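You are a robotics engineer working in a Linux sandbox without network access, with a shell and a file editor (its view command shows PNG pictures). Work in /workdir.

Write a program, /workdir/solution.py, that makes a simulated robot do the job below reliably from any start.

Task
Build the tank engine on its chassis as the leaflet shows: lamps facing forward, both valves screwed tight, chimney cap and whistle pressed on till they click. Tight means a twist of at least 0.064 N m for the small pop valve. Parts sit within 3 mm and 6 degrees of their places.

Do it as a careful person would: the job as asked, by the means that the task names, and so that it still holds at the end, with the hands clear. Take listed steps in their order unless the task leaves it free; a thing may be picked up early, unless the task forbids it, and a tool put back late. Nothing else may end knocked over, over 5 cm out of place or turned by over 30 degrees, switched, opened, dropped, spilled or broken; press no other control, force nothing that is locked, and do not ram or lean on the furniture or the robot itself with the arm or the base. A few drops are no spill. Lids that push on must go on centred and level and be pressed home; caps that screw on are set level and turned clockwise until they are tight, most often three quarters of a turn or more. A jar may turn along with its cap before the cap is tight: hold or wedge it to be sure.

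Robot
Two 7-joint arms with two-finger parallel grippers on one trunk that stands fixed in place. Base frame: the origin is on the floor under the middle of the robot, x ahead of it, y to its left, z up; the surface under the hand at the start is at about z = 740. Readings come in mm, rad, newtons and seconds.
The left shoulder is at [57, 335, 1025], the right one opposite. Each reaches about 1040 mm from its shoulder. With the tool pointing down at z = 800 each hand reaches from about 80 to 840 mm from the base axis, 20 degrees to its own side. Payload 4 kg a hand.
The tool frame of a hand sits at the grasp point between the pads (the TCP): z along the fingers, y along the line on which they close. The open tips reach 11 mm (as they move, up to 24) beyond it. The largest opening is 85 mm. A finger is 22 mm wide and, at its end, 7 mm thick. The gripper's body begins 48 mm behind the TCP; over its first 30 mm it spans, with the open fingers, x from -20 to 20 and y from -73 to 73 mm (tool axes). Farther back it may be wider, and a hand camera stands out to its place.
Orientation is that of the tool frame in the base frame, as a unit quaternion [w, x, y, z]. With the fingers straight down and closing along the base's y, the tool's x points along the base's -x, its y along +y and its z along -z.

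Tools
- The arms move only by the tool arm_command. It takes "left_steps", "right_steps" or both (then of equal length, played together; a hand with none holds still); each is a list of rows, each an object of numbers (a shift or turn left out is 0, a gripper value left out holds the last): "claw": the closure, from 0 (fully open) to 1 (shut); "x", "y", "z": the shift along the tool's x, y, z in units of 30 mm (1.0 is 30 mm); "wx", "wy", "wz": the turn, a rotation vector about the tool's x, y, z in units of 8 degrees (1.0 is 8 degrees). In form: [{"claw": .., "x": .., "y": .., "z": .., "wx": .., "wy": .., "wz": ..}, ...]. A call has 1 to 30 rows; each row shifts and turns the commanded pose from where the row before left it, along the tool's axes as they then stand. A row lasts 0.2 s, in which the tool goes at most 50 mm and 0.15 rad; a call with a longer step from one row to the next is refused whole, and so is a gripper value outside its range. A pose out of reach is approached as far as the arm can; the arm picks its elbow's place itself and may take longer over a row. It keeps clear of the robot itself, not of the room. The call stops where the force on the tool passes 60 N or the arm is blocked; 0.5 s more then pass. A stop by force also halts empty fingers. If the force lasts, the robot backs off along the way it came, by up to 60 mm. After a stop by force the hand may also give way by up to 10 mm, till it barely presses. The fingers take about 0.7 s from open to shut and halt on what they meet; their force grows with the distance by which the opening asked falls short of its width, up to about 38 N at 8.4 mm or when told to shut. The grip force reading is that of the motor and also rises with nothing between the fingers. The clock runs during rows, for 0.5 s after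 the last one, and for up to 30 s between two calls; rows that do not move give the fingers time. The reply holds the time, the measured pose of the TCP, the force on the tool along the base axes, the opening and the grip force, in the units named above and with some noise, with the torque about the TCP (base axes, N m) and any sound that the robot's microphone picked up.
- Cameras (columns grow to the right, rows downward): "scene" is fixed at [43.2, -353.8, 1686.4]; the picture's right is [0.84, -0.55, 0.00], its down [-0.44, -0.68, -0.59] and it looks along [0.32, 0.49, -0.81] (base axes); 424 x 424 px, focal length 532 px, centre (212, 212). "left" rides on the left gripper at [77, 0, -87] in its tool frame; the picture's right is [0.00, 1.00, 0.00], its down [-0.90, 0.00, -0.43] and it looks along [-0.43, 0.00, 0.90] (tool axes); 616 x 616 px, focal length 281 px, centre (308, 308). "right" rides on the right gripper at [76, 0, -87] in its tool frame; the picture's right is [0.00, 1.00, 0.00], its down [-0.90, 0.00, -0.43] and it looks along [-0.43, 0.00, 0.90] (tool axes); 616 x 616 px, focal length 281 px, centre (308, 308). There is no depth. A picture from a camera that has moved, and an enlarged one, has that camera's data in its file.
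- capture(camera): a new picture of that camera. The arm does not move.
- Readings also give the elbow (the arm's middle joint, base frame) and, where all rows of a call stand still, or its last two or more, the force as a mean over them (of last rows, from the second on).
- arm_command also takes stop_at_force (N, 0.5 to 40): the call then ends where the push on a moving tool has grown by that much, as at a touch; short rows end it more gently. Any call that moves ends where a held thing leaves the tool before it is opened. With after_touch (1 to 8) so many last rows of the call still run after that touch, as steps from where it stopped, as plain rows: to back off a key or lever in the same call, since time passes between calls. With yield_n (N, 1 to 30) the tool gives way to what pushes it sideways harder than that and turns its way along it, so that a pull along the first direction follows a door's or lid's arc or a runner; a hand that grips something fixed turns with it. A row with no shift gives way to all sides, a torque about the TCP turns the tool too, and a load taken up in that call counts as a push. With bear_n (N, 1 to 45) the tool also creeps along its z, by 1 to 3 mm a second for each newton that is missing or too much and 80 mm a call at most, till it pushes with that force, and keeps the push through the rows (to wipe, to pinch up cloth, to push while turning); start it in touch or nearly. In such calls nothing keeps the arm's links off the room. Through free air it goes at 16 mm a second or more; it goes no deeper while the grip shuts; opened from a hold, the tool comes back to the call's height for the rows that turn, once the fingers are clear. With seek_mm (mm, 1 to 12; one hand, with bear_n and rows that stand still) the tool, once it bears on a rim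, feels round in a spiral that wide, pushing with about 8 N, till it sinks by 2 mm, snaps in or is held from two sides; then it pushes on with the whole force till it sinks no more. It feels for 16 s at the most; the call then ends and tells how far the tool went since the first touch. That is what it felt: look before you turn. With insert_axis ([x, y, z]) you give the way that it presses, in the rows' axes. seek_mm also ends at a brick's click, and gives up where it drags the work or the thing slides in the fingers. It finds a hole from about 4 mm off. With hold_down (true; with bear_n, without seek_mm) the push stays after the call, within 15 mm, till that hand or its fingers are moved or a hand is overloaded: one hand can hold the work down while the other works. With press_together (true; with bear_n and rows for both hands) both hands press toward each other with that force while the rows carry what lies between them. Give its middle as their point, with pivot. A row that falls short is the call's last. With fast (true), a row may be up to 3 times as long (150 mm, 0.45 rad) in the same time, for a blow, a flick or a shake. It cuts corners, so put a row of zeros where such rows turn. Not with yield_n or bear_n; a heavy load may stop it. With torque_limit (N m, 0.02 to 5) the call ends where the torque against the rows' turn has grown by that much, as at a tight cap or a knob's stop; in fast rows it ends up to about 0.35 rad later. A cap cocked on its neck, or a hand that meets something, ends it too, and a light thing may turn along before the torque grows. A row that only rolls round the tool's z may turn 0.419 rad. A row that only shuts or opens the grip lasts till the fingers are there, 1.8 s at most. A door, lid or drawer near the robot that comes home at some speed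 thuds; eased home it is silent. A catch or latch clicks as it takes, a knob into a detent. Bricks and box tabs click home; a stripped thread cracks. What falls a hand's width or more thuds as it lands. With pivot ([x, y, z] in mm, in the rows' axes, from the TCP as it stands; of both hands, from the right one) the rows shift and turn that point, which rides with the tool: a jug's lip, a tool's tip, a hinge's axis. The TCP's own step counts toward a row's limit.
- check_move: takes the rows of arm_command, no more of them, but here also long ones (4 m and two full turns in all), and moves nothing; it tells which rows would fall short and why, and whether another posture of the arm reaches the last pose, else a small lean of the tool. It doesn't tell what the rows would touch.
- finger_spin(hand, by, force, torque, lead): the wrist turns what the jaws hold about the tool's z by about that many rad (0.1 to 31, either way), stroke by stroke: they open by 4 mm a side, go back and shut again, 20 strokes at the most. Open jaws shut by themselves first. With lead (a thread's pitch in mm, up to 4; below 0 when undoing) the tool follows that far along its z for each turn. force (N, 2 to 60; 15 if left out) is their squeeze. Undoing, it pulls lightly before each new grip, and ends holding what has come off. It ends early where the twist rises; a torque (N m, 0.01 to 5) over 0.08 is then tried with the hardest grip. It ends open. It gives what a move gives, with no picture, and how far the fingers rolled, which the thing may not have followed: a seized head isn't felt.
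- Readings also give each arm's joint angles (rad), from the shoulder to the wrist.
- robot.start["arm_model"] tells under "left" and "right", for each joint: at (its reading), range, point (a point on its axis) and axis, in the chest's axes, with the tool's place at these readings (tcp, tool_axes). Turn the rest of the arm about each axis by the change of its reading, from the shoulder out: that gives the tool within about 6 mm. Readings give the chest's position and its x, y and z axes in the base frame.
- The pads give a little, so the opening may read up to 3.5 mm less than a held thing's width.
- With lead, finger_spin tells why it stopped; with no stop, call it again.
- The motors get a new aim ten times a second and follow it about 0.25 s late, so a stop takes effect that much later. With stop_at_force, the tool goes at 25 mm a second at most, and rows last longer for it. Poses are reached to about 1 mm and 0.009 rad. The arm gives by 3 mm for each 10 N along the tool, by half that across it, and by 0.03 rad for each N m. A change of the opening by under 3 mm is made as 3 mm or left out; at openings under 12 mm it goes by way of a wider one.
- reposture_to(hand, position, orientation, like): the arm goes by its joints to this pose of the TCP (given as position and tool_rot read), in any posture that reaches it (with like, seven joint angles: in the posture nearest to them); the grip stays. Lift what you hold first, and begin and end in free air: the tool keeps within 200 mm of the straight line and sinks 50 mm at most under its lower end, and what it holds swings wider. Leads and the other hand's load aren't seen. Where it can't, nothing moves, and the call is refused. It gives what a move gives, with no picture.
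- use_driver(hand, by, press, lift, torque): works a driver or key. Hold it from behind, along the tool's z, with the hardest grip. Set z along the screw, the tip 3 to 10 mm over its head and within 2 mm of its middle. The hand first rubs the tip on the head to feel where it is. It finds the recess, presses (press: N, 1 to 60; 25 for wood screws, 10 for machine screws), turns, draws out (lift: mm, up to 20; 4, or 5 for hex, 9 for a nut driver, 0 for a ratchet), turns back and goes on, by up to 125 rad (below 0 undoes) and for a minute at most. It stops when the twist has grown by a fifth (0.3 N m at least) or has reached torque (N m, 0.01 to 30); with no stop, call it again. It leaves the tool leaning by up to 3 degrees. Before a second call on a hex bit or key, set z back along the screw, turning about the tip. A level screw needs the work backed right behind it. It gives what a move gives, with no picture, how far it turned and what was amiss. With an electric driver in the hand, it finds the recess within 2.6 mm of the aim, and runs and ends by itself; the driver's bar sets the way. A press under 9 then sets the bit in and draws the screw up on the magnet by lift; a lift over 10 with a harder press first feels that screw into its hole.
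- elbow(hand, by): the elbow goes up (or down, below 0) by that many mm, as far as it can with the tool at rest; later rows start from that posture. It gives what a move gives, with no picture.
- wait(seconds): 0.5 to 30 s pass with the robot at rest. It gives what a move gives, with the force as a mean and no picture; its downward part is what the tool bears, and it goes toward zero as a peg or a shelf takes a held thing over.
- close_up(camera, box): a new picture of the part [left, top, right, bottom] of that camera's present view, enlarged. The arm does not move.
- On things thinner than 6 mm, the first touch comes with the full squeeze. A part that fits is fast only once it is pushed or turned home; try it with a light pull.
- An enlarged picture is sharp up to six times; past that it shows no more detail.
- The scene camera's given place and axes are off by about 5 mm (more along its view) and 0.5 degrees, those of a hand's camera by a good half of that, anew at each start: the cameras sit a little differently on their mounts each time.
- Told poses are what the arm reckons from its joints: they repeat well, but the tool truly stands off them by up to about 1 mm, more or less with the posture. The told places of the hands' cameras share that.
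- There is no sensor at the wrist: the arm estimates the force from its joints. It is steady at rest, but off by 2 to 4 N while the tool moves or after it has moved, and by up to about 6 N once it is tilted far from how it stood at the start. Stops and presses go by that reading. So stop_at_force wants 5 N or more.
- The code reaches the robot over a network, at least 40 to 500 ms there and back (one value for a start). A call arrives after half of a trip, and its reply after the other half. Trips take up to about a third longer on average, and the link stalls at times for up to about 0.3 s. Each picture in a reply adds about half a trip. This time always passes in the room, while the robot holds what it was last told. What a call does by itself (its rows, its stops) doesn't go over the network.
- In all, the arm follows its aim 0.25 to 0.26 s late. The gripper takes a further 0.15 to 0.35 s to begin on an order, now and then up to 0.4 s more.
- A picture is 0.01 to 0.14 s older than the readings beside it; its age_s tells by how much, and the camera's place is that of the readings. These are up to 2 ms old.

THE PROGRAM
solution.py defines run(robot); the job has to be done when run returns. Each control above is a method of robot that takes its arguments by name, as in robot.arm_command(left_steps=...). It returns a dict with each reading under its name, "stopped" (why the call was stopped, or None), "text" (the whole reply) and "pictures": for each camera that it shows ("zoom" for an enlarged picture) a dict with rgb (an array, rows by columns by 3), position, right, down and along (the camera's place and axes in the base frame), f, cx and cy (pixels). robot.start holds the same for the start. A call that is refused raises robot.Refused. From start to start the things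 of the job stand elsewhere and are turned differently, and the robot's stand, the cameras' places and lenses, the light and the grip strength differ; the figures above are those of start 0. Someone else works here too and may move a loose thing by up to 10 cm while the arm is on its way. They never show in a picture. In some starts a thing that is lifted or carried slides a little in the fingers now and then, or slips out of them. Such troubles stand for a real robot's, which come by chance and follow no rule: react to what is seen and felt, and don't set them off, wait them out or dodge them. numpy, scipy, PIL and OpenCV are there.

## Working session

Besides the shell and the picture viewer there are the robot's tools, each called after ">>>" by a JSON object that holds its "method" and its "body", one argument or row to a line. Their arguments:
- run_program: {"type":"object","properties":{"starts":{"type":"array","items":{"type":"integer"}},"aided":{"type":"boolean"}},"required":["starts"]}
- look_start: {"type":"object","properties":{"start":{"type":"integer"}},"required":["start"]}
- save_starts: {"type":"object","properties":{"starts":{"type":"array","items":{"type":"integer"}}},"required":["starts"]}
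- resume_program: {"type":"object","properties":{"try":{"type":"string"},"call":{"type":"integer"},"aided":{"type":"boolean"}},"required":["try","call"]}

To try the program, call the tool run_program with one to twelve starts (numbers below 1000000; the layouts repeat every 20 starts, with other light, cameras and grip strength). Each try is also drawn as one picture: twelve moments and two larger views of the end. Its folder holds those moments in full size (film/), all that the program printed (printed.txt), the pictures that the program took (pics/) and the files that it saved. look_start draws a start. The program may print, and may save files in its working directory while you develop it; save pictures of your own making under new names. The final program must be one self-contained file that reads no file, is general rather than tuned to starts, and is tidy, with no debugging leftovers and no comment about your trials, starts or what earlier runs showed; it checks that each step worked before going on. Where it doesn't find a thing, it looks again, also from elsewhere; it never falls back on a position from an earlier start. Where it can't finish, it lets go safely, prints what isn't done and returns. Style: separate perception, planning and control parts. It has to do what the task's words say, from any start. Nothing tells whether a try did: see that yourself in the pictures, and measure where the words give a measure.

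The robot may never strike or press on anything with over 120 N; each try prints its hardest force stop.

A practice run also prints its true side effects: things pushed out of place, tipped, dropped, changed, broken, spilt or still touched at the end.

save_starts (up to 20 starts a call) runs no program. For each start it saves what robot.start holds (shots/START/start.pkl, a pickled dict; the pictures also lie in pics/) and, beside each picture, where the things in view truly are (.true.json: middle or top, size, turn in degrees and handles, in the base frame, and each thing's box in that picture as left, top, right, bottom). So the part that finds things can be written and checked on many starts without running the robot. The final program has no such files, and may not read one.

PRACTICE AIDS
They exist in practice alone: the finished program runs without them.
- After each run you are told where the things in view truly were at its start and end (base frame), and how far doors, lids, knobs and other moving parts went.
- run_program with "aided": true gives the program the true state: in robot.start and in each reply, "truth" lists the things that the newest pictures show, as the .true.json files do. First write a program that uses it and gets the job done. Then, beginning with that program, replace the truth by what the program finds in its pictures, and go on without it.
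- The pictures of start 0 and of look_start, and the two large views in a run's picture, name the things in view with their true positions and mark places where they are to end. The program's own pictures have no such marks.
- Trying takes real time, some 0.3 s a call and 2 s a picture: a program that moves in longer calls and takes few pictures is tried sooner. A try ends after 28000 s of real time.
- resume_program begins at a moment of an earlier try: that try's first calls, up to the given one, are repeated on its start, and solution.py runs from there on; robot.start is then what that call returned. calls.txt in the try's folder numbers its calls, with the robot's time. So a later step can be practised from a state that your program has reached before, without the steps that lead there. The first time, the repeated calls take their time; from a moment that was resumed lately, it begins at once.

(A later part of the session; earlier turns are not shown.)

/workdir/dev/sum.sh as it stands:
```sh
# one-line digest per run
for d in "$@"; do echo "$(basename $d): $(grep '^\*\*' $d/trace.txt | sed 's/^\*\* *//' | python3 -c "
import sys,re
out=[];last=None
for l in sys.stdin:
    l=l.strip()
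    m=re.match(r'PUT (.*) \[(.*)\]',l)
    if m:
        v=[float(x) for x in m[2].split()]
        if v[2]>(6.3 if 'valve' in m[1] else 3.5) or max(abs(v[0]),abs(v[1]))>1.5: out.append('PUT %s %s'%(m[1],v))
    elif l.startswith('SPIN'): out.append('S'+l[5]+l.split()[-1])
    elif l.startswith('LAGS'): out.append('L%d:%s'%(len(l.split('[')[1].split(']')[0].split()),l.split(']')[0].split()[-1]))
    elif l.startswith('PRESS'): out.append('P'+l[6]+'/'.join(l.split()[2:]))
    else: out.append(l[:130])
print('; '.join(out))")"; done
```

```bash
cd /workdir; cp -r src dev/src_038; bash dev/sum.sh runs/038_start{40,57,58,59,72,61,64,70}; awk '/== .*front valve/{f=1} f' runs/038_start64/trace.txt | grep -v "^  fit.*\(scrutiny\|tilted\)" | cut -c1-200 | head -150
```

```text
038_start40: SF1.7; ST0.6; L6:3.5; SF2.3; ST1.0; L4:4.8; chimney cap: the chimney cap slipped out of the fingers; PT1/0.9; PT1/1.3; The engine is built.
038_start57: SF2.3; ST0.7; L5:4.9; SF2.3; ST0.8; L4:4.4; PT1/1.3; PT1/0.9; The engine is built.
038_start58: find[1] views [11, 22] of 21 NOT ['chimney cap'] leads [('chimney cap', '[627 -93 750]', 0.51), ('chimney cap', '[627 -93 750]', 0; find[2] views [23, 25] of 1 NOT ['chimney cap'] leads [('chimney cap', '[625 -93 748]', 0.49), ('chimney cap', '[626 -92 745]', 0.; find[3] views [26, 37] of 1 NOT ['chimney cap'] leads [('chimney cap', '[629 -92 751]', np.float64(0.75)), ('chimney cap', '[629 -; SF1.8; ST0.8; L4:3.6; front valve: the valve slipped out of the fingers; front valve: the valve slipped out of the fingers; SF2.0; ST1.0; L5:5.1; PT1/0.2; PT1/0.8; right lamp: the lamp is not where it was; The engine is built.
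038_start59: find[2] views [15, 26] of 21 NOT ['chimney cap', 'lamp'] leads [('lamp', '[367 158 761]', 0.75), ('chimney cap', '[389 -211 749]',; find[4] views [30, 32] of 1 NOT ['chimney cap'] leads [('chimney cap', '[388 -210 749]', 0.54), ('chimney cap', '[388 -210 749]', ; find[5] views [33, 44] of 1 NOT ['chimney cap'] leads [('chimney cap', '[387 -212 751]', np.float64(0.55)), ('chimney cap', '[388 ; SF2.3; ST0.8; L5:3.7; SF2.7; ST0.8; L4:4.3; PT1/1.0; PUT cab [1.6, 0.1, 0.6]; PT1/1.4; The engine is built.
038_start72: SF1.7; ST0.3; L4:3.5; SF2.7; ST1.0; L4:3.7; PT1/0.9; PT1/1.1; The engine is built.
038_start61: SF2.1; ST1.0; L6:7.1; SF2.6; ST0.7; L4:2.9; PT1/0.7; PT1/1.5; The engine is built.
038_start64: PUT rear valve [-0.9, 0.2, 7.2]; PUT rear valve [0.8, -0.0, 7.6]; PUT rear valve [-2.1, -0.2, 3.6]; SF2.3; ST0.3; L6:5.6; front valve: the fingers did not close on the valve; front valve: the fingers did not close on the valve; front valve: no grip is free for the front valve; front valve: no grip is free for the front valve; front valve: no grip is free for the front valve; front valve: no grip is free for the front valve; front valve: no grip is free for the front valve; Not done: dev limit at front valve
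038_start70: SF2.2; ST1.5; L5:6.4; front valve: the valve is not where it was; front valve: the fingers did not close on the valve; front valve: the fingers did not close on the valve; front valve: the fingers did not close on the valve; SF2.5; ST1.2; L4:3.5; PT1/0.6; cab: the cab slipped out of the fingers; PT1/1.1; left sandbox: the sandbox slipped out of the fingers; left sandbox: the sandbox slipped out of the fingers; right sandbox: the sandbox slipped out of the fingers; The engine is built.
== [6] front valve  call 236
  plan valve right cost 70 w 33.0 take[29 p2.5 yaw -155 lean 0] leave[1 p4.0 yaw -90 lean 0] tip [3.5 -9.0 16.5] to [498 -58 756] 7.6s
   #238 arm_ l n12  t580 [354.4 653.6 1080.6] F [-0 -1 0] q[-0.9 0.3 -0.2 1.4 0.1 1.5 0.8] g 24.1 0.0  
   #242 arm_ r n18  t587 [577.3 29.4 820.6] F [-0 1 -2] q[0.6 1.0 0.0 1.1 -0.0 1.1 -0.2] g 38.1 0.1  
  fine valve s0.92 g0.97 m1.40
  read valve [576.5 46.7 756.0] yaw -66 tilt 90 s0.92 g0.97 m1.40 
  fit[116] confirm valve [52] at [576.5 46.7 756.0] d [-0.0 -0.0 -0.0] [-0.0 -0.0 0.0] sup 0.87 n629 
   #244 arm_ r n1  t589 [577.2 29.7 820.9] F [-1 0 -0] q g 38.1 0.0  
   #245 arm_ r n8 stop=8.0 t592 [576.3 29.7 789.9] F [1 1 -0] q g 38.1 0.1  
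   #246 arm_ r n2 stop=8.0 t594 [576.4 29.5 781.8] F [1 2 1] q g 38.1 0.0  
   #247 arm_ r n2 stop=8.0 t595 [576.8 29.9 780.7] F [-0 1 7] q g 38.1 0.4  
  fine valve s0.90 g0.97 m1.38
  fit[117] confirm valve [53] at [576.6 46.7 756.1] d [-0.0 -0.0 -0.0] [-0.0 -0.0 0.0] sup 0.85 n628 
   #249 arm_ r n1  t598 [578.9 28.2 781.9] F [0 -2 8] q g 24.1 3.5  
   #250 arm_ r n1  t600 [579.0 27.8 781.0] F [1 2 -0] q g 38.4 0.2  
** front valve: the fingers did not close on the valve
   #252 arm_ r n20  t605 [335.8 -553.6 1078.4] F [0 3 -0] q[-0.2 0.1 0.5 1.7 -0.1 1.4 -0.0] g 38.4 0.0  
   #254 arm_ l n14  t611 [602.4 192.9 966.8] F [-0 -0 2] q[-0.3 0.8 -0.7 1.2 0.1 1.2 1.4] g 85.1 0.1  
   #257 arm_ l n7  t615 [495.0 167.3 965.2] F [-0 -0 1] q[-0.3 0.3 -0.6 1.9 -0.1 0.7 0.8] g 85.1 0.1  
   #260 arm_ l n13  t620 [352.2 654.8 1079.3] F [0 -2 1] q[-0.9 0.3 -0.1 1.4 0.0 1.5 0.8] g 85.1 0.1  
   #262 arm_ r n16  t626 [511.8 -112.1 965.8] F [-1 0 -2] q[0.2 0.4 -0.0 1.8 -0.4 0.8 1.0] g 85.1 0.0  
  fit[119] measure smokebox [55] at [465.3 73.8 821.4] d [0.2 0.9 -0.5] [0.6 0.1 0.0] sup 0.78 n182 
  pres astray smokebox 1.26
find[2] views [54, 56] of 0 NOT [] leads [] 1s
== [7] front valve  call 263
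  plan valve right cost 67 w 33.0 take[26 p2.5 yaw -156 lean 0] leave[1 p4.0 yaw -90 lean 0] tip [3.5 -9.0 16.5] to [498 -58 756] 9.8s
   #267 arm_ r n8  t643 [576.5 29.2 845.3] F [-1 -0 -1] q[0.8 0.9 0.4 1.0 -0.3 1.2 -0.0] g 38.4 0.0  
   #268 arm_ r n5 stop=8.0 t646 [576.6 29.2 821.7] F [-0 -0 1] q g 38.4 0.0  
  fine valve s0.91 g0.95 m1.39
  read valve [578.2 44.7 756.1] yaw -66 tilt 90 s0.91 g0.95 m1.39 
  fit[126] confirm valve [57] at [578.2 44.7 756.1] d [0.0 -0.0 0.0] [-0.0 -0.0 0.0] sup 0.87 n626 
   #270 arm_ r n1  t649 [578.2 28.2 821.7] F [-1 0 -1] q g 38.4 0.1  
   #271 arm_ r n8 stop=8.0 t651 [577.7 28.0 790.4] F [-0 0 -1] q g 38.4 0.0  
   #272 arm_ r n3 stop=8.0 t653 [578.3 27.5 782.1] F [-2 0 -0] q g 38.4 0.0  
   #273 arm_ r n2 stop=8.0 t655 [578.3 28.0 781.1] F [-1 1 2] q g 38.4 0.1 row 2: TOUCH 
   #274 arm_ r n2 stop=14.0 t656 [578.5 27.9 781.1] F [-3 -2 10] q g 38.9 1.3  
  fine valve s0.90 g0.97 m1.38
  fit[127] confirm valve [58] at [578.6 44.6 756.1] d [-0.0 -0.0 -0.0] [-0.0 -0.0 0.1] sup 0.84 n625 
   #276 arm_ r n1  t659 [580.7 25.2 782.5] F [-1 -5 10] q g 23.2 2.7  
   #277 arm_ r n1  t661 [580.7 25.3 782.6] F [0 0 -0] q g 38.1 0.1  
** front valve: the fingers did not close on the valve
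   #279 arm_ r n20  t667 [334.2 -553.8 1077.0] F [-0 3 0] q[0.1 0.1 0.9 1.7 -0.1 1.4 0.3] g 38.1 0.1  
   #281 arm_ l n14  t672 [491.1 161.6 964.5] F [-1 -1 1] q[-0.2 0.3 -0.6 1.9 -0.1 0.7 0.7] g 85.1 0.0  
   #284 arm_ l n7  t676 [427.9 68.7 964.0] F [-0 1 1] q[0.8 0.2 0.1 2.0 0.3 0.6 -0.7] g 85.1 0.1  
   #287 arm_ l n15  t682 [352.1 652.9 1080.4] F [-1 -1 0] q[-0.2 0.4 0.9 1.4 -0.3 1.5 -0.5] g 85.1 0.0  
   #289 arm_ r n19  t687 [631.4 -124.8 963.8] F [-1 -1 1] q[0.2 0.8 0.2 1.0 -0.5 1.5 1.8] g 85.1 0.0  
  fit[129] measure smokebox [59, 60] at [465.5 73.7 821.9] d [0.5 0.8 0.3] [0.4 0.1 0.0] sup 0.61 n487 
  pres astray smokebox 1.09
find[3] views [59, 61] of 0 NOT [] leads [] 1s
== [8] front valve  call 290
  plan lamp left cost 3 w 14.0 take[1 p4.0 yaw 98 lean 0] leave[0 p4.0 yaw 135 lean 0] tip [-5.0 0.0 4.0] to [598 166 761] 27.4s
   #292 arm_ r n14  t722 [335.6 -553.2 1078.1] F [-1 2 -1] q[-0.2 0.1 0.6 1.7 -0.1 1.4 1.8] g 85.1 0.0  
   #296 arm_ l n24  t730 [559.8 -4.9 863.1] F [0 -0 2] q[0.6 0.8 -0.0 1.2 0.0 1.1 0.8] g 22.4 0.0  
   #297 arm_ l n9 stop=8.0 t733 [560.0 -4.7 822.9] F [-1 0 1] q g 22.4 0.1  
  fine lamp s0.82 g0.56 m1.10
  read lamp [557.9 0.7 748.9] yaw 98 tilt 0 s0.82 g0.56 m1.10 
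  fit[135] confirm lamp [62] at [557.9 0.8 748.9] d [-0.0 0.1 -0.1] [0.1 0.0 -0.2] sup 0.75 n389 
   #299 arm_ l n1  t735 [559.1 -4.0 823.5] F [0 -0 1] q g 22.4 0.0  
   #300 arm_ l n8 stop=8.0 t738 [559.0 -4.3 791.7] F [-0 -1 2] q g 22.4 0.1  
   #301 arm_ l n3 stop=8.0 t739 [558.9 -4.6 783.0] F [-2 -1 1] q g 22.4 0.1  
   #302 arm_ l n2 stop=8.0 t741 [558.8 -3.9 777.6] F [-1 -1 1] q g 22.4 0.0  
  fine lamp s0.85 g0.43 m1.06
  fit[136] confirm lamp [63] at [557.8 1.2 748.7] d [-0.0 0.1 -0.1] [0.0 0.0 -0.1] sup 0.79 n386 
   #304 arm_ l n1  t744 [559.0 -3.9 777.8] F [-1 -1 1] q g 14.0 39.6  
   #306 arm_ l n13  t748 [603.5 161.5 792.9] F [0 -1 1] q[0.4 0.9 0.1 1.4 -0.1 0.9 0.6] g 14.0 39.8  
  fit[137] fitted lamp [64] at [599.2 164.5 763.9] d [-0.6 -0.6 -0.1] [-0.2 0.2 0.1] sup 0.67 n243 
   #308 arm_ l n1  t750 [603.5 161.3 793.2] F [-0 -1 1] q g 14.0 39.7  
   #309 arm_ l n2 stop=8.0 t751 [603.7 161.3 787.8] F [0 -1 1] q g 14.0 39.4  
   #310 arm_ l n2 stop=8.0 t753 [603.5 161.6 782.2] F [-0 -1 1] q g 14.0 39.5  
   #311 arm_ l n5 stop=8.0 t755 [603.7 161.3 778.0] F [-1 -0 2] q g 14.0 39.2 row 5: TOUCH 
   #312 arm_ l n1  t757 [603.7 161.8 778.0] F [-1 -1 2] q g 22.1 0.0  
   #313 arm_ l n3  t758 [603.1 162.2 822.8] F [-0 -1 -1] q g 22.1 0.2  
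== [9] front valve  call 313
** front valve: no grip is free for the front valve
   #315 arm_ l n3  t788 [603.6 163.1 882.5] F [-1 -1 0] q g 22.1 0.1  
   #316 arm_ l n5  t790 [483.2 155.9 965.6] F [-1 -0 0] q g 85.1 0.0  
   #319 arm_ l n12  t795 [443.0 -49.6 966.6] F [-2 1 1] q[1.5 0.7 0.9 1.4 -0.1 1.1 -1.2] g 85.1 0.1  
  fit[139] measure smokebox [65, 66] at [464.5 73.5 822.3] d [-0.3 0.3 0.3] [0.1 0.8 -0.1] sup 0.54 n525 
  pres astray smokebox 1.02
find[4] views [65, 66] of 0 NOT [] leads [] 1s
== [10] front valve  call 320
   #322 arm_ l n10  t801 [482.5 84.6 916.4] F [-2 0 2] q[0.7 0.4 0.2 2.0 -0.2 0.4 0.1] g 85.1 0.1  
   #325 arm_ l n16  t807 [549.4 -81.0 848.0] F [-2 -0 -0] q[1.1 1.2 0.8 0.7 -0.3 1.6 -1.9] g 85.1 0.1  
   #326 arm_ l n2 stop=8.0 t808 [549.1 -81.0 837.8] F [-2 -0 1] q g 85.1 0.1  
   #329 arm_ l n23  t815 [580.2 145.7 884.1] F [0 -2 1] q[-0.0 0.7 -0.3 1.5 -0.3 0.9 1.5] g 85.1 0.0  
  READ valve [586.3 26.8 756.2] yaw -67 up [-1.00 -0.00 0.00] s0.56 g0.91 M1.19 
** front valve: no grip is free for the front valve
   #332 arm_ l n13  t851 [424.4 41.6 964.4] F [-0 -0 2] q[1.5 0.4 0.9 1.9 -0.1 0.7 -0.5] g 85.1 0.0  
   #335 arm_ l n16  t856 [353.8 655.2 1079.2] F [-1 -1 0] q[1.5 -0.5 1.9 1.4 0.5 1.6 -0.9] g 85.1 0.0  
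   #337 arm_ r n14  t861 [655.9 -118.6 963.1] F [-2 -1 -1] q[0.2 0.9 0.1 0.7 -0.4 1.6 1.9] g 85.1 0.0  
   #340 arm_ r n22  t868 [472.8 143.5 966.2] F [1 -1 -0] q[1.3 1.0 1.0 0.8 -0.4 1.6 -1.5] g 85.1 0.1  
  fit[152] measure smokebox [70, 72] at [465.1 74.1 822.5] d [0.4 0.7 0.5] [0.4 0.1 0.1] sup 0.65 n488 
  pres astray smokebox 1.13
find[5] views [70, 72] of 0 NOT [] leads [] 1s
== [11] front valve  call 341
   #343 arm_ r n18  t876 [562.3 -86.0 838.5] F [-2 -1 -1] q[0.1 0.7 -0.3 1.6 -0.2 0.6 1.3] g 85.1 0.0  
   #346 arm_ r n15  t882 [335.6 -553.8 1078.6] F [1 1 -2] q[-0.6 0.1 0.1 1.6 -0.0 1.4 1.2] g 85.1 0.1  
   #347 repo l n0 like=[0.9 -0.3 1.4 1.4 0.4 1.5 -0.9] t886 [315.0 644.7 1191.8] F [-2 -0 1] q[0.9 -0.3 1.4 1.4 0.4 1.5 -0.9] g 85.1 0.1  
   #348 repo l n0 like=[0.3 -0.1 0.9 1.4 0.2 1.5 -0.9] t888 [321.0 617.3 1225.7] F [-0 0 2] q[0.3 -0.1 0.9 1.4 0.2 1.5 -0.9] g 85.1 0.1  
   #349 repo l n0 like=[-0.2 0.1 0.5 1.4 0.1 1.5 -0.9] t891 [348.7 623.0 1171.6] F [-1 0 1] q[-0.3 0.1 0.5 1.4 0.1 1.5 -0.9] g 85.1 0.0  
   #350 repo l n0 like=[-0.8 0.3 0.0 1.4 0.0 1.4 -0.9] t894 [352.6 654.9 1080.1] F [1 -2 2] q[-0.9 0.3 -0.0 1.4 0.0 1.4 -0.9] g 85.1 0.1  
   #352 arm_ l n30  t902 [648.6 125.4 840.9] F [-0 -2 1] q[-0.1 1.2 -0.9 0.9 0.5 1.4 1.7] g 85.1 0.1  
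   #355 arm_ l n9  t907 [570.4 140.6 895.9] F [-0 -1 0] q[-0.4 0.8 -0.9 1.6 0.3 0.8 0.9] g 85.1 0.0  
  READ valve [586.7 26.2 755.7] yaw -67 up [-1.00 -0.00 0.00] s0.78 g0.93 M1.22 
** front valve: no grip is free for the front valve
   #358 arm_ l n15  t940 [351.6 654.3 1080.0] F [0 -2 0] q[-1.2 0.3 -0.5 1.4 0.2 1.5 0.7] g 85.1 0.0  
   #360 arm_ r n13  t945 [562.6 -133.5 965.3] F [-1 -1 -2] q[-0.0 0.5 -0.3 1.5 -0.2 1.0 1.3] g 85.1 0.1  
   #363 arm_ r n13  t950 [335.2 -554.2 1077.6] F [-2 1 -2] q[-0.6 0.1 0.1 1.6 -0.0 1.4 1.2] g 85.1 0.0  
   #365 arm_ l n13  t955 [554.7 185.6 965.4] F [-0 -2 0] q[-0.5 0.7 -0.9 1.5 0.2 1.0 1.0] g 85.1 0.2  
   #368 arm_ l n7  t960 [460.0 128.3 965.0] F [-0 -0 2] q[-0.2 0.3 -0.7 2.0 0.2 0.6 0.1] g 85.1 0.0  
  fit[165] measure smokebox [78] at [465.6 74.1 821.7] d [0.3 1.2 -0.3] [0.7 0.2 0.0] sup 0.72 n250 
  pres astray smokebox 1.19
find[6] views [76, 78] of 0 NOT [] leads [] 2s
== [12] front valve  call 369
   #371 arm_ l n14  t968 [352.4 654.4 1080.0] F [-0 -1 1] q[-1.0 0.3 -0.2 1.4 0.1 1.5 0.0] g 85.1 0.0  
   #373 arm_ r n16  t973 [654.1 -68.3 837.9] F [-0 0 -1] q[0.1 1.1 -0.4 0.7 -0.0 1.4 1.8] g 85.1 0.0  
   #376 arm_ r n23  t980 [495.1 97.1 932.4] F [-1 2 -1] q[1.2 0.8 0.6 1.1 -0.1 1.2 -1.4] g 85.1 0.0  
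   #379 arm_ r n11  t985 [481.6 -19.1 906.1] F [-1 1 1] q[0.9 0.4 0.2 1.9 0.0 0.5 -0.3] g 85.1 0.0  
   #380 arm_ r n5 stop=8.0 t987 [481.5 -18.8 883.2] F [-2 0 -0] q g 85.1 0.0  
  READ valve [586.4 26.5 755.5] yaw -67 up [-1.00 -0.00 0.00] s0.76 g0.93 M1.17 
** front valve: no grip is free for the front valve
   #383 arm_ r n17  t1015 [337.3 -554.7 1077.1] F [-1 1 -0] q[0.0 0.1 0.9 1.7 -0.1 1.4 -0.2] g 85.1 0.0  
   #385 arm_ l n22  t1021 [649.2 175.7 965.0] F [1 -1 0] q[-0.2 1.0 -0.9 0.8 0.3 1.6 1.6] g 85.1 0.0  
   #388 arm_ l n7  t1025 [538.8 182.3 965.0] F [2 -2 1] q[-0.5 0.6 -0.9 1.6 0.1 0.9 0.9] g 85.1 0.1  
   #391 arm_ l n17  t1030 [475.5 -92.6 965.8] F [-1 1 0] q[1.1 0.8 0.3 1.0 0.2 1.4 -1.7] g 85.1 0.1  
find[7] views [82, 84] of 0 NOT [] leads [] 1s
== [13] front valve  call 392
   #394 arm_ l n18  t1039 [546.5 136.2 909.5] F [0 -1 2] q[-0.2 0.6 -0.6 1.7 0.0 0.7 0.9] g 85.1 0.1  
   #397 arm_ l n8  t1043 [485.9 84.3 929.8] F [0 0 2] q[0.5 0.3 -0.1 2.0 0.1 0.5 -0.1] g 85.1 0.1  
   #400 arm_ l n15  t1049 [354.1 654.2 1080.7] F [-0 -1 0] q[-0.5 0.3 0.5 1.4 -0.1 1.5 0.2] g 85.1 0.1  
   #402 arm_ r n21  t1055 [589.3 -87.8 836.9] F [-0 3 -2] q[0.2 0.8 -0.1 1.5 -0.5 0.9 1.6] g 85.1 0.1  
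  READ valve [586.5 26.4 755.3] yaw -67 up [-1.00 0.00 0.00] s0.79 g0.95 M1.20 
** front valve: no grip is free for the front valve
   #405 arm_ r n18  t1084 [443.6 101.5 964.9] F [1 2 -2] q[1.5 0.8 0.9 1.3 -0.3 1.2 -1.2] g 85.1 0.1  
   #408 arm_ r n9  t1089 [451.6 -59.7 964.7] F [-2 1 -2] q[1.0 0.3 0.5 1.9 -0.2 0.6 0.2] g 85.1 0.0  
  fit[189] measure smokebox [88, 89] at [465.6 73.7 822.1] d [0.8 0.3 0.1] [-0.0 -0.3 0.3] sup 0.56 n545 
  pres astray smokebox 1.05
find[8] views [88, 89] of 0 NOT [] leads [] 1s
== [14] front valve  call 409
** Not done: dev limit at front valve
   #411 arm_ r n13  t1097 [335.7 -554.6 1076.9] F [1 0 -3] q[0.3 0.2 1.2 1.7 -0.2 1.4 0.4] g 85.1 0.1  
cpu 302
```

```bash
cd /workdir; cat dev/pics.py | head -30; cat dev/tr.py; python dev/pics.py 038_start64:52,53,76,80,83,86; awk '/== .*front valve/{f=1} f' runs/038_start70/trace.txt | grep -v "^  fit.*\(scrutiny\|tilted\)" | cut -c1-200 | head -120
```

```text
import sys
exec(open('/workdir/dev/tr.py').read())
ims=[]
for a in sys.argv[1:]:
    name,idx=a.split(':'); r=Run(name)
    for i in idx.split(','):
        i=int(i); im=cv2.resize(cv2.imread(r.files[i]),(440,440),interpolation=cv2.INTER_AREA); cv2.putText(im,'%s %d'%(name[-8:],i%len(r.files)),(4,14),0,.5,(255,0,255),1); ims.append(im)
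while len(ims)%3: ims.append(ims[0]*0)
cv2.imwrite('/workdir/view/a.png',np.vstack([np.hstack(ims[i:i+3]) for i in range(0,len(ims),3)]))
exec(open('/workdir/dev/lib.py').read())
KINDS={k.name:k for k in LOOSE_KINDS+(CHASSIS,BOARD,CARD)}
def load_scene(d,s=None):
    s=s or Scene(); seats={x.name:x for x in LEAFLET}
    s.things=[Thing(KINDS[n],T,seats.get(x),*(r[:3]+[0]+r[3:] if len(r)==4 else r)) for n,T,x,*r in d['things']]; s.board=None if d['board'] is None else Thing(BOARD,d['board'])
    s.chassis=next((t for t in s.things if t.kind is CHASSIS),None); s.refused=list(d['refused']); return s
class Run:
    def __init__(s,name):
        s.dir=name if os.path.isdir(name) else sorted(glob.glob('/workdir/runs/%s*'%name))[0]; s.__dict__.update(pickle.load(open(s.dir+'/trace.pkl','rb')))
        s.files=sorted(glob.glob(s.dir+'/pics/*.png'),key=lambda f:int(os.path.basename(f).split('_')[0])); s.files=s.files[len(s.files)-len(s.views):]; s.tints={'left':[],'right':[]}
        for st in s.states[-1:]: s.tints={k:list(a[5]) for k,a in st['arms'].items()}
    def view(s,i,mount=None):
        d=s.views[i]; p=load(s.files[i]); p['position']=p['position']+d.get('offset',0); v=View(p,d['mount'] if mount is None else mount,[(finger_mesh(round(d['gap'])),d['tool'])],s.tints[d['side']]); v.side=d['side']; v.tool=d['tool']; v.call=i; return v
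    def find(s,k):
        f=s.finds[k]; return load_scene(f['scene']),[s.view(i,m) for i,m in zip(f['views'],f['mounts'])],[KINDS[n] for n in f['wanted']],f['zone'],f['tumbled']
    def show(s,k,size=400,crop=1.5,j=0,**kw):
        l=s.log[k]; return draw(s.view(l['views'][j]),[(KINDS[l['name']].mesh,l['pose'])],crop=crop,size=size,others=[(KINDS[n].mesh,T) for n,T in l['others']],**kw)
    def scene(s,k=-1): return load_scene(s.states[k]['scene'])
def desc(mv):
    d=lambda T:'yaw %.0f lean %.0f slant %.0f'%(yaw_of(swing(T[:3,2],-Z)@T@DOWN),angle_between(T[:3,2],-Z),angle_between(T[:3,:3]@(CAMERA_SPOT-20*Z),Z)); g=inverse(mv.thing.pose)@mv.take.tool
    return '%s %s cost %.0f w %.1f take[%.0f %s] leave[%.0f %s] tip %s to %s'%(mv.thing,mv.side,mv.cost,mv.width,mv.take.cost,d(mv.take.tool),mv.leave.cost,d(mv.leave.tool),apply(g,[0,0,finger_tip(mv.width)]).round(1),mv.target.centre.round())
== [6] front valve  call 225
  plan valve left cost 37 w 33.0 take[16 p2.5 yaw 168 lean 0] leave[2 p4.0 yaw 135 lean 0] tip [5.0 6.0 16.5] to [502 74 756] 9.1s
   #227 arm_ r n18  t470 [336.8 -555.3 1077.5] F [0 0 1] q[-0.2 0.1 0.6 1.6 -0.1 1.4 -0.0] g 24.1 0.1  
   #231 arm_ l n20  t476 [274.4 -80.0 819.1] F [1 2 1] q[1.2 0.6 0.1 1.8 -0.1 0.7 -0.8] g 38.5 0.0  
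   #232 arm_ l n1 stop=8.0 t476 [274.4 -80.0 816.7] F [1 1 0] q g 38.5 0.1  
  fine valve s0.48 g0.81 m0.88
  read valve [278.8 -97.9 756.1] yaw 81 tilt 90 s0.48 g0.81 m0.88 
** front valve: the valve is not where it was
   #235 arm_ l n3  t479 [274.0 -79.6 864.1] F [0 0 -1] q g 38.5 0.1  
   #236 arm_ l n13  t483 [301.2 79.8 964.9] F [2 -0 -3] q[-0.1 0.1 -0.6 2.1 -0.4 0.8 1.4] g 85.0 0.0  
   #238 check ["row 21 (row 21: the arm would meet the robot's body; short by 6.0 mm and 0.035 rad; no clear posture reaches the last pose from here; it does with the tool turned by [0.227, -0.07, 0.1
   #240 arm_ l n14  t488 [118.8 -90.9 965.0] F [0 0 0] q[1.7 0.4 0.1 1.7 0.4 1.1 -1.9] g 85.0 0.0  
   #243 arm_ l n22  t494 [353.6 653.8 1078.1] F [1 1 1] q[1.5 -0.6 1.7 1.4 0.6 1.6 -2.6] g 85.0 0.0  
   #245 arm_ r n23  t500 [370.8 -217.4 965.2] F [0 -0 -2] q[0.0 0.3 0.0 1.9 -0.4 1.2 2.3] g 85.0 0.1  
  fit[93] measure smokebox [53, 55] at [365.5 -25.3 821.9] d [0.7 1.1 -0.1] [0.4 -0.0 -0.2] sup 0.55 n535 
  pres astray smokebox 1.01
  READ valve [280.5 -86.6 756.7] yaw -101 up [-1.00 0.00 -0.00] s0.63 g0.84 M0.98 
find[2] views [53, 55] of 1 NOT [] leads [] 4s
== [7] front valve  call 246
  plan valve left cost 81 w 16.2 take[15 p4.0 yaw 79 lean 30] leave[36 p4.0 yaw 15 lean 60] tip [0.0 0.0 14.0] to [365 102 917] 3.5s
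   #248 arm_ r n10  t512 [336.4 -556.1 1077.0] F [1 0 1] q[-0.4 0.1 0.4 1.6 -0.0 1.4 2.0] g 85.0 0.1  
   #249 repo l n0 like=[0.9 -0.4 1.3 1.4 0.4 1.6 -2.4] t515 [307.3 642.1 1197.9] F [-1 1 -0] q[0.9 -0.3 1.3 1.4 0.4 1.5 -2.4] g 85.0 0.1  
   #250 repo l n0 like=[0.3 -0.2 0.9 1.4 0.3 1.5 -2.3] t518 [313.1 610.2 1233.5] F [-1 2 2] q[0.3 -0.1 0.8 1.4 0.3 1.5 -2.3] g 85.0 0.1  
   #251 repo l n0 like=[-0.3 0.1 0.4 1.4 0.1 1.5 -2.1] t520 [346.4 617.3 1178.2] F [-2 1 1] q[-0.2 0.1 0.4 1.4 0.1 1.5 -2.1] g 85.0 0.2  
   #252 repo l n0 like=[-0.8 0.3 0.0 1.4 0.0 1.4 -2.0] t522 [352.9 654.5 1079.9] F [-0 -0 -2] q[-0.8 0.3 0.0 1.4 -0.0 1.4 -2.0] g 85.0 0.0  
   #256 arm_ l n30  t530 [285.7 -0.0 912.7] F [1 1 -1] q[0.6 0.8 -1.0 1.5 0.7 1.6 -0.6] g 24.5 0.2  
   #257 arm_ l n6  t532 [276.1 -96.2 869.5] F [0 2 1] q[0.9 1.1 -0.9 1.1 0.9 1.8 0.0] g 24.5 0.1  
   #258 arm_ l n9 stop=8.0 t534 [276.0 -96.2 827.0] F [-1 2 2] q g 24.5 0.0  
  fine valve s0.90 g0.80 m1.30
  read valve [283.5 -70.4 755.9] yaw -100 tilt 90 s0.90 g0.80 m1.30 
  fit[113] confirm valve [56] at [283.5 -70.4 755.9] d [0.0 0.1 -0.1] [-0.1 0.0 -0.0] sup 0.88 n639 
   #260 arm_ l n1  t536 [277.1 -96.2 826.2] F [0 0 2] q g 24.5 0.0  
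   #261 arm_ l n9 stop=8.0 t539 [277.2 -95.8 791.7] F [-1 1 3] q g 24.5 0.0  
   #262 arm_ l n3 stop=8.0 t540 [278.7 -95.9 783.1] F [1 1 0] q g 24.5 0.1  
   #263 arm_ l n2 stop=8.0 t541 [278.5 -95.6 777.1] F [-1 2 1] q g 24.5 0.0  
  fine valve s0.91 g0.83 m1.33
  fit[114] confirm valve [57] at [283.5 -70.4 755.9] d [0.0 0.0 -0.1] [-0.1 0.0 -0.0] sup 0.89 n289 
   #265 arm_ l n1  t544 [278.1 -98.4 781.4] F [-0 -1 8] q g 10.1 22.7  
   #266 arm_ l n1  t546 [278.1 -98.4 780.9] F [1 1 2] q g 24.5 0.0  
** front valve: the fingers did not close on the valve
   #268 arm_ l n4  t548 [278.3 -95.9 893.4] F [1 1 -1] q g 24.8 0.1  
   #269 arm_ l n9  t550 [345.8 61.7 966.1] F [2 -2 -2] q[-0.4 0.9 -1.7 1.9 0.7 1.1 0.6] g 85.0 0.1  
   #271 check ["row 21 (row 21: the arm would meet the robot's body; short by 9.0 mm and 0.07 rad; no clear posture reaches the last pose from here; it does with the tool turned by [0.244, -0.052, 0.1
   #273 arm_ l n17  t556 [118.3 -104.0 965.7] F [1 0 -0] q[1.4 0.5 -0.4 1.6 0.6 1.3 -2.1] g 85.0 0.0  
   #276 arm_ l n25  t562 [442.6 -70.0 965.2] F [2 -1 0] q[0.3 1.1 -1.2 0.8 0.6 1.8 1.9] g 85.0 0.0  
  fit[116] measure smokebox [58, 60] at [365.5 -26.3 821.6] d [0.8 0.5 -0.1] [-0.2 -0.1 -0.2] sup 0.62 n501 
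  pres astray smokebox 1.09
find[3] views [58, 60] of 0 NOT [] leads [] 2s
== [8] front valve  call 277
  plan valve left cost 85 w 16.2 take[18 p4.0 yaw 80 lean 30] leave[37 p4.0 yaw 15 lean 60] tip [-1.3 -0.0 11.7] to [365 102 917] 4.6s
   #281 arm_ l n14  t575 [279.2 -94.6 864.9] F [1 0 1] q[1.0 1.0 -0.6 1.1 0.7 1.7 0.1] g 24.8 0.0  
   #282 arm_ l n8 stop=8.0 t578 [279.9 -94.3 825.4] F [1 -0 -0] q g 24.8 0.1  
  fine valve s0.90 g0.83 m1.32
  read valve [283.5 -69.2 756.0] yaw -100 tilt 90 s0.90 g0.83 m1.32 
  fit[123] confirm valve [61] at [283.5 -69.2 755.9] d [0.0 0.0 -0.1] [-0.1 0.0 -0.0] sup 0.88 n638 
   #284 arm_ l n1  t580 [279.6 -92.9 825.7] F [-1 2 1] q g 24.8 0.0  
   #285 arm_ l n9 stop=8.0 t582 [279.9 -92.3 792.6] F [1 1 1] q g 24.8 0.0  
   #286 arm_ l n3 stop=8.0 t583 [279.1 -93.0 784.2] F [0 1 0] q g 24.8 0.1  
   #287 arm_ l n2 stop=8.0 t584 [279.2 -91.8 778.4] F [-0 2 0] q g 24.8 0.1  
  fine valve s0.91 g0.83 m1.33
  fit[124] confirm valve [62] at [283.4 -69.1 755.9] d [0.0 0.0 -0.1] [-0.1 0.0 0.0] sup 0.90 n295 
   #289 arm_ l n1  t587 [278.5 -94.9 784.4] F [-0 0 9] q g 7.7 5.2  
   #290 arm_ l n1  t589 [278.5 -94.9 785.8] F [2 1 2] q g 24.1 0.0  
** front valve: the fingers did not close on the valve
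   #292 arm_ l n4  t591 [278.8 -92.8 885.4] F [0 0 2] q g 24.1 0.0  
   #293 arm_ l n8  t594 [283.0 77.6 964.9] F [1 -0 -1] q[-0.7 0.3 -1.4 2.2 0.0 0.7 0.9] g 85.0 0.1  
   #296 arm_ l n17  t599 [139.1 -163.8 966.7] F [0 1 1] q[1.5 0.7 -0.1 1.3 0.4 1.5 -2.2] g 85.0 0.0  
   #299 arm_ l n22  t605 [386.9 37.5 965.5] F [1 0 -0] q[-0.2 0.7 -1.1 1.6 0.2 1.1 1.4] g 85.0 0.0  
  fit[126] measure smokebox [63, 65] at [365.5 -24.6 822.0] d [0.8 1.8 0.1] [0.6 -0.2 0.2] sup 0.71 n441 
  pres astray smokebox 1.17
find[4] views [63, 65] of 0 NOT [] leads [] 1s
== [9] front valve  call 300
  plan valve left cost 90 w 16.2 take[23 p4.0 yaw 80 lean 30] leave[37 p4.0 yaw 15 lean 60] tip [-1.3 0.0 11.7] to [365 102 917] 5.2s
   #304 arm_ l n10  t618 [278.9 -92.0 884.5] F [-0 0 2] q[1.0 0.9 -0.5 1.1 0.6 1.7 0.2] g 24.1 0.1  
   #305 arm_ l n12 stop=8.0 t621 [279.2 -92.1 826.9] F [-1 2 0] q g 24.1 0.0  
  fine valve s0.90 g0.79 m1.30
  read valve [283.5 -67.9 756.0] yaw -101 tilt 90 s0.90 g0.79 m1.30 
  fit[134] confirm valve [66] at [283.5 -67.9 755.9] d [0.0 0.1 -0.1] [-0.1 0.0 0.0] sup 0.89 n636 
   #307 arm_ l n1  t622 [279.5 -91.6 826.8] F [2 3 1] q g 24.1 0.1  
   #308 arm_ l n9 stop=8.0 t625 [278.7 -91.9 792.9] F [-1 1 1] q g 24.1 0.0  
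   #309 arm_ l n3 stop=8.0 t626 [278.8 -91.3 784.7] F [1 3 4] q g 24.1 0.1  
   #310 arm_ l n2 stop=8.0 t627 [279.2 -91.5 779.0] F [0 1 1] q g 24.1 0.1  
  fine valve s0.91 g0.85 m1.33
  fit[135] confirm valve [67] at [283.7 -67.7 756.0] d [-0.0 0.0 -0.0] [-0.1 0.0 0.0] sup 0.90 n295 
   #312 arm_ l n1  t630 [278.9 -94.1 783.4] F [-1 -2 10] q g 8.4 7.6  
   #313 arm_ l n1  t632 [279.0 -94.3 784.9] F [-0 1 0] q g 24.1 0.0  
** front valve: the fingers did not close on the valve
   #314 check ["row 21, 22 (row 21: the arm would meet the robot's body; short by 5.0 mm and 0.052 rad; no clear posture reaches the last pose from here; it does with the tool turned by [0.244, -0.035
   #316 arm_ l n4  t634 [279.1 -91.1 854.9] F [0 0 1] q g 24.1 0.0  
   #317 arm_ l n13  t637 [137.1 -7.1 966.1] F [1 -1 1] q[1.3 0.1 -0.4 2.1 0.5 0.8 -1.5] g 85.0 0.2  
   #320 arm_ l n22  t643 [352.6 654.1 1079.3] F [0 -1 1] q[-0.1 0.5 1.3 1.4 -0.5 1.6 -1.0] g 85.0 0.1  
   #322 arm_ r n10  t646 [390.8 -203.2 966.0] F [2 -0 -0] q[0.0 0.4 -0.1 1.8 -0.3 1.2 2.3] g 85.0 0.0  
   #325 arm_ r n9  t650 [440.8 -50.0 965.5] F [-0 1 0] q[0.4 0.8 -0.3 1.1 0.0 1.7 2.7] g 85.0 0.0  
  fit[137] measure smokebox [68, 69, 70] at [365.9 -25.7 821.9] d [0.8 0.7 -0.3] [0.0 -0.3 0.1] sup 0.56 n809 
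  pres astray smokebox 1.05
find[5] views [68, 70] of 0 NOT [] leads [] 1s
== [10] front valve  call 326
  plan valve left cost 94 w 16.2 take[27 p4.0 yaw 79 lean 30] leave[37 p4.0 yaw 15 lean 60] tip [-1.3 0.0 11.7] to [365 102 917] 5.4s
   #328 arm_ r n17  t663 [336.6 -556.1 1076.0] F [-0 0 1] q[-0.4 0.1 0.4 1.6 -0.0 1.4 2.1] g 85.0 0.1  
   #332 arm_ l n30  t670 [279.5 -58.9 904.3] F [-0 2 1] q[1.3 0.8 0.1 1.3 0.2 1.5 0.4] g 24.1 0.1  
   #333 arm_ l n3  t672 [276.6 -91.3 872.4] F [-2 -1 3] q g 24.1 0.1  
   #334 arm_ l n10 stop=8.0 t675 [276.5 -91.4 825.7] F [-1 1 2] q g 24.1 0.0  
  fine valve s0.90 g0.74 m1.27
  read valve [284.1 -66.1 756.0] yaw -101 tilt 90 s0.90 g0.74 m1.27 
  fit[144] confirm valve [71] at [284.1 -66.0 755.9] d [0.0 0.1 -0.1] [-0.1 0.0 0.0] sup 0.89 n641 
   #336 arm_ l n1  t676 [278.2 -90.0 825.9] F [-1 2 -0] q g 24.1 0.1  
   #337 arm_ l n9 stop=8.0 t679 [278.1 -88.9 792.1] F [1 2 -0] q g 24.1 0.0  
   #338 arm_ l n3 stop=8.0 t680 [279.1 -89.8 784.5] F [-0 2 0] q g 24.1 0.1  
   #339 arm_ l n2 stop=8.0 t682 [279.2 -90.1 778.7] F [1 4 0] q g 24.1 0.1  
  fine valve s0.92 g0.86 m1.35
  fit[145] confirm valve [72] at [284.4 -65.9 755.9] d [0.0 0.1 -0.1] [-0.1 0.0 -0.0] sup 0.89 n296 
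   #341 arm_ l n1  t684 [279.2 -89.9 778.8] F [-0 2 1] q g 16.1 38.5  
   #343 arm_ l n20  t689 [385.6 108.2 962.0] F [4 0 -2] q[0.1 1.0 -0.4 1.2 -0.3 1.9 2.5] g 14.0 30.3  
  fit[146] fitted valve [73] at [363.2 102.1 937.5] d [-0.4 -0.2 0.2] [-0.0 1.2 0.1] sup 0.24 n470 
  fit[147] fitted valve [73] at [363.3 101.8 939.4] d [-0.2 -0.6 2.1] [0.9 -3.3 0.3] sup 0.54 n493 
  fit[148] fitted valve [73] at [367.3 102.9 939.8] d [-0.5 -0.6 4.4] [-0.5 2.3 0.3] sup 0.37 n549 
  fit[149] fitted valve [73] at [360.2 101.5 939.4] d [0.5 0.1 -0.8] [0.0 -0.3 0.0] sup 0.33 n451 
  fit[150] fitted valve [73] at [363.1 101.9 930.3] d [-0.4 -0.5 -1.0] [-0.4 0.8 0.2] sup 0.30 n450 
  fit[151] fitted valve [73] at [367.8 103.1 928.7] d [-0.0 -0.3 -0.7] [0.1 0.4 0.3] sup 0.29 n501 
  fit[152] fitted valve [73] at [356.6 99.9 933.8] d [-3.2 -1.4 -0.4] [-2.5 8.8 0.3] sup 0.33 n454 
```

View /workdir/view/a.png

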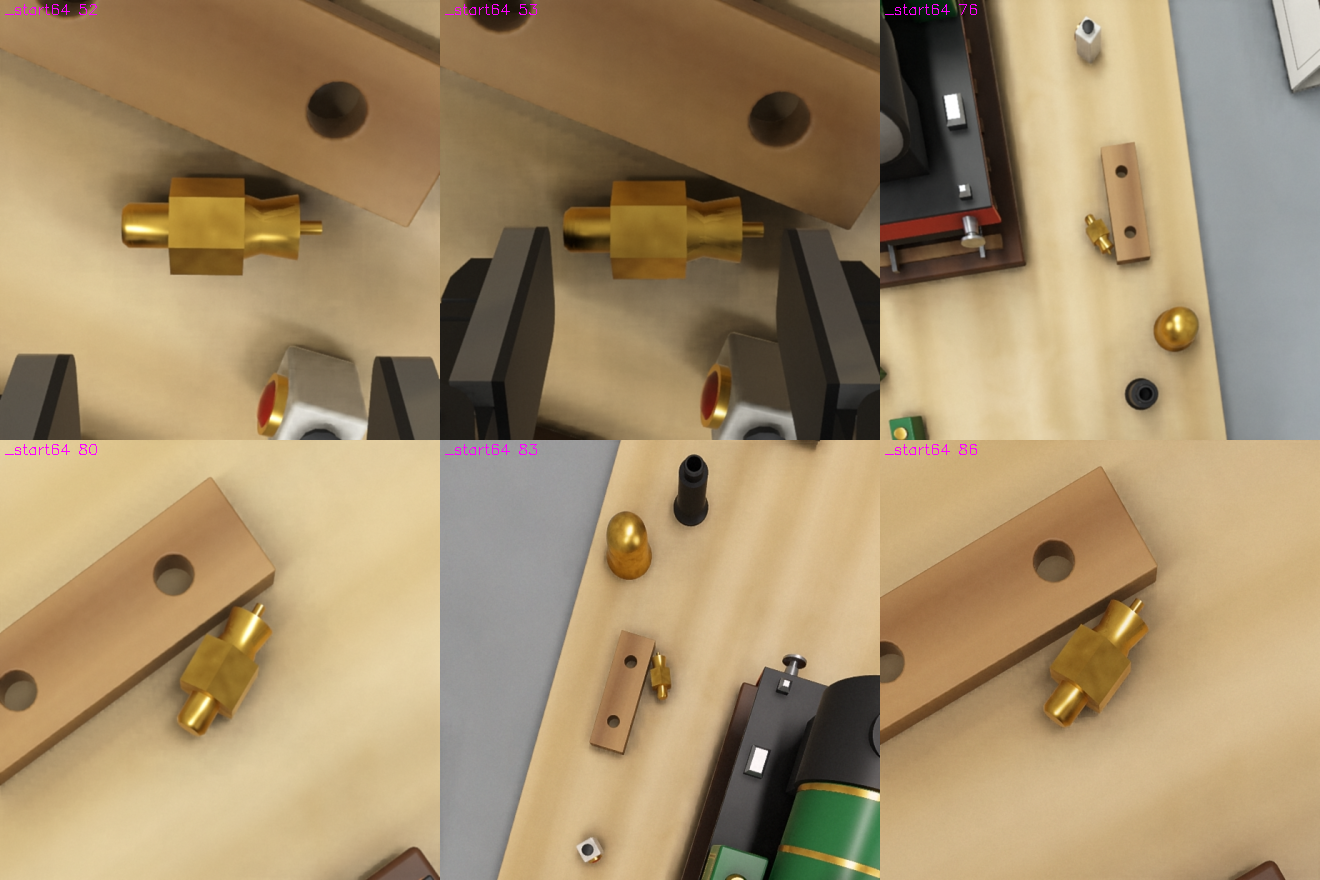

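```bash
cd /workdir; python dev/pics.py 038_start70:52,56,57,62,67,72; grep -rn "rack" view/truth.txt | head -3; cat shots/4/pics/*left*.true.json 2>/dev/null | head -c 600; ls shots/4 shots/4/pics
```

```text
{"time_s": 0.0, "things": [{"name": "engine chassis", "centre": [465.0, 200.0, 789.0], "size": [373.0, 124.0, 80.0], "yaw": -90.0, "tilt": 0, "foot_top_z": [749.0, 829.0], "box": [52, 183, 404, 295]}, {"name": "side tank", "centre": [418.0, 500.0, 772.0], "size": [124.0, 26.0, 47.0], "yaw": -90.0, "tilt": 0, "foot_top_z": [749.0, 796.0], "box": [429, 186, 558, 212]}, {"name": "filler lid", "centre": [364.0, 530.0, 755.0], "size": [18.0, 18.0, 12.0], "yaw": -90.0, "tilt": 0, "foot_top_z": [749.0, 761.0], "box": [510, 139, 532, 157]}, {"name": "small sandbox", "centre": [388.0, -51.0, 759.0], "sshots/4:
pics
start.pkl

shots/4/pics:
000_left.json
000_left.png
000_left.true.json
000_right.json
000_right.png
000_right.true.json
000_scene.json
000_scene.png
000_scene.true.json
```

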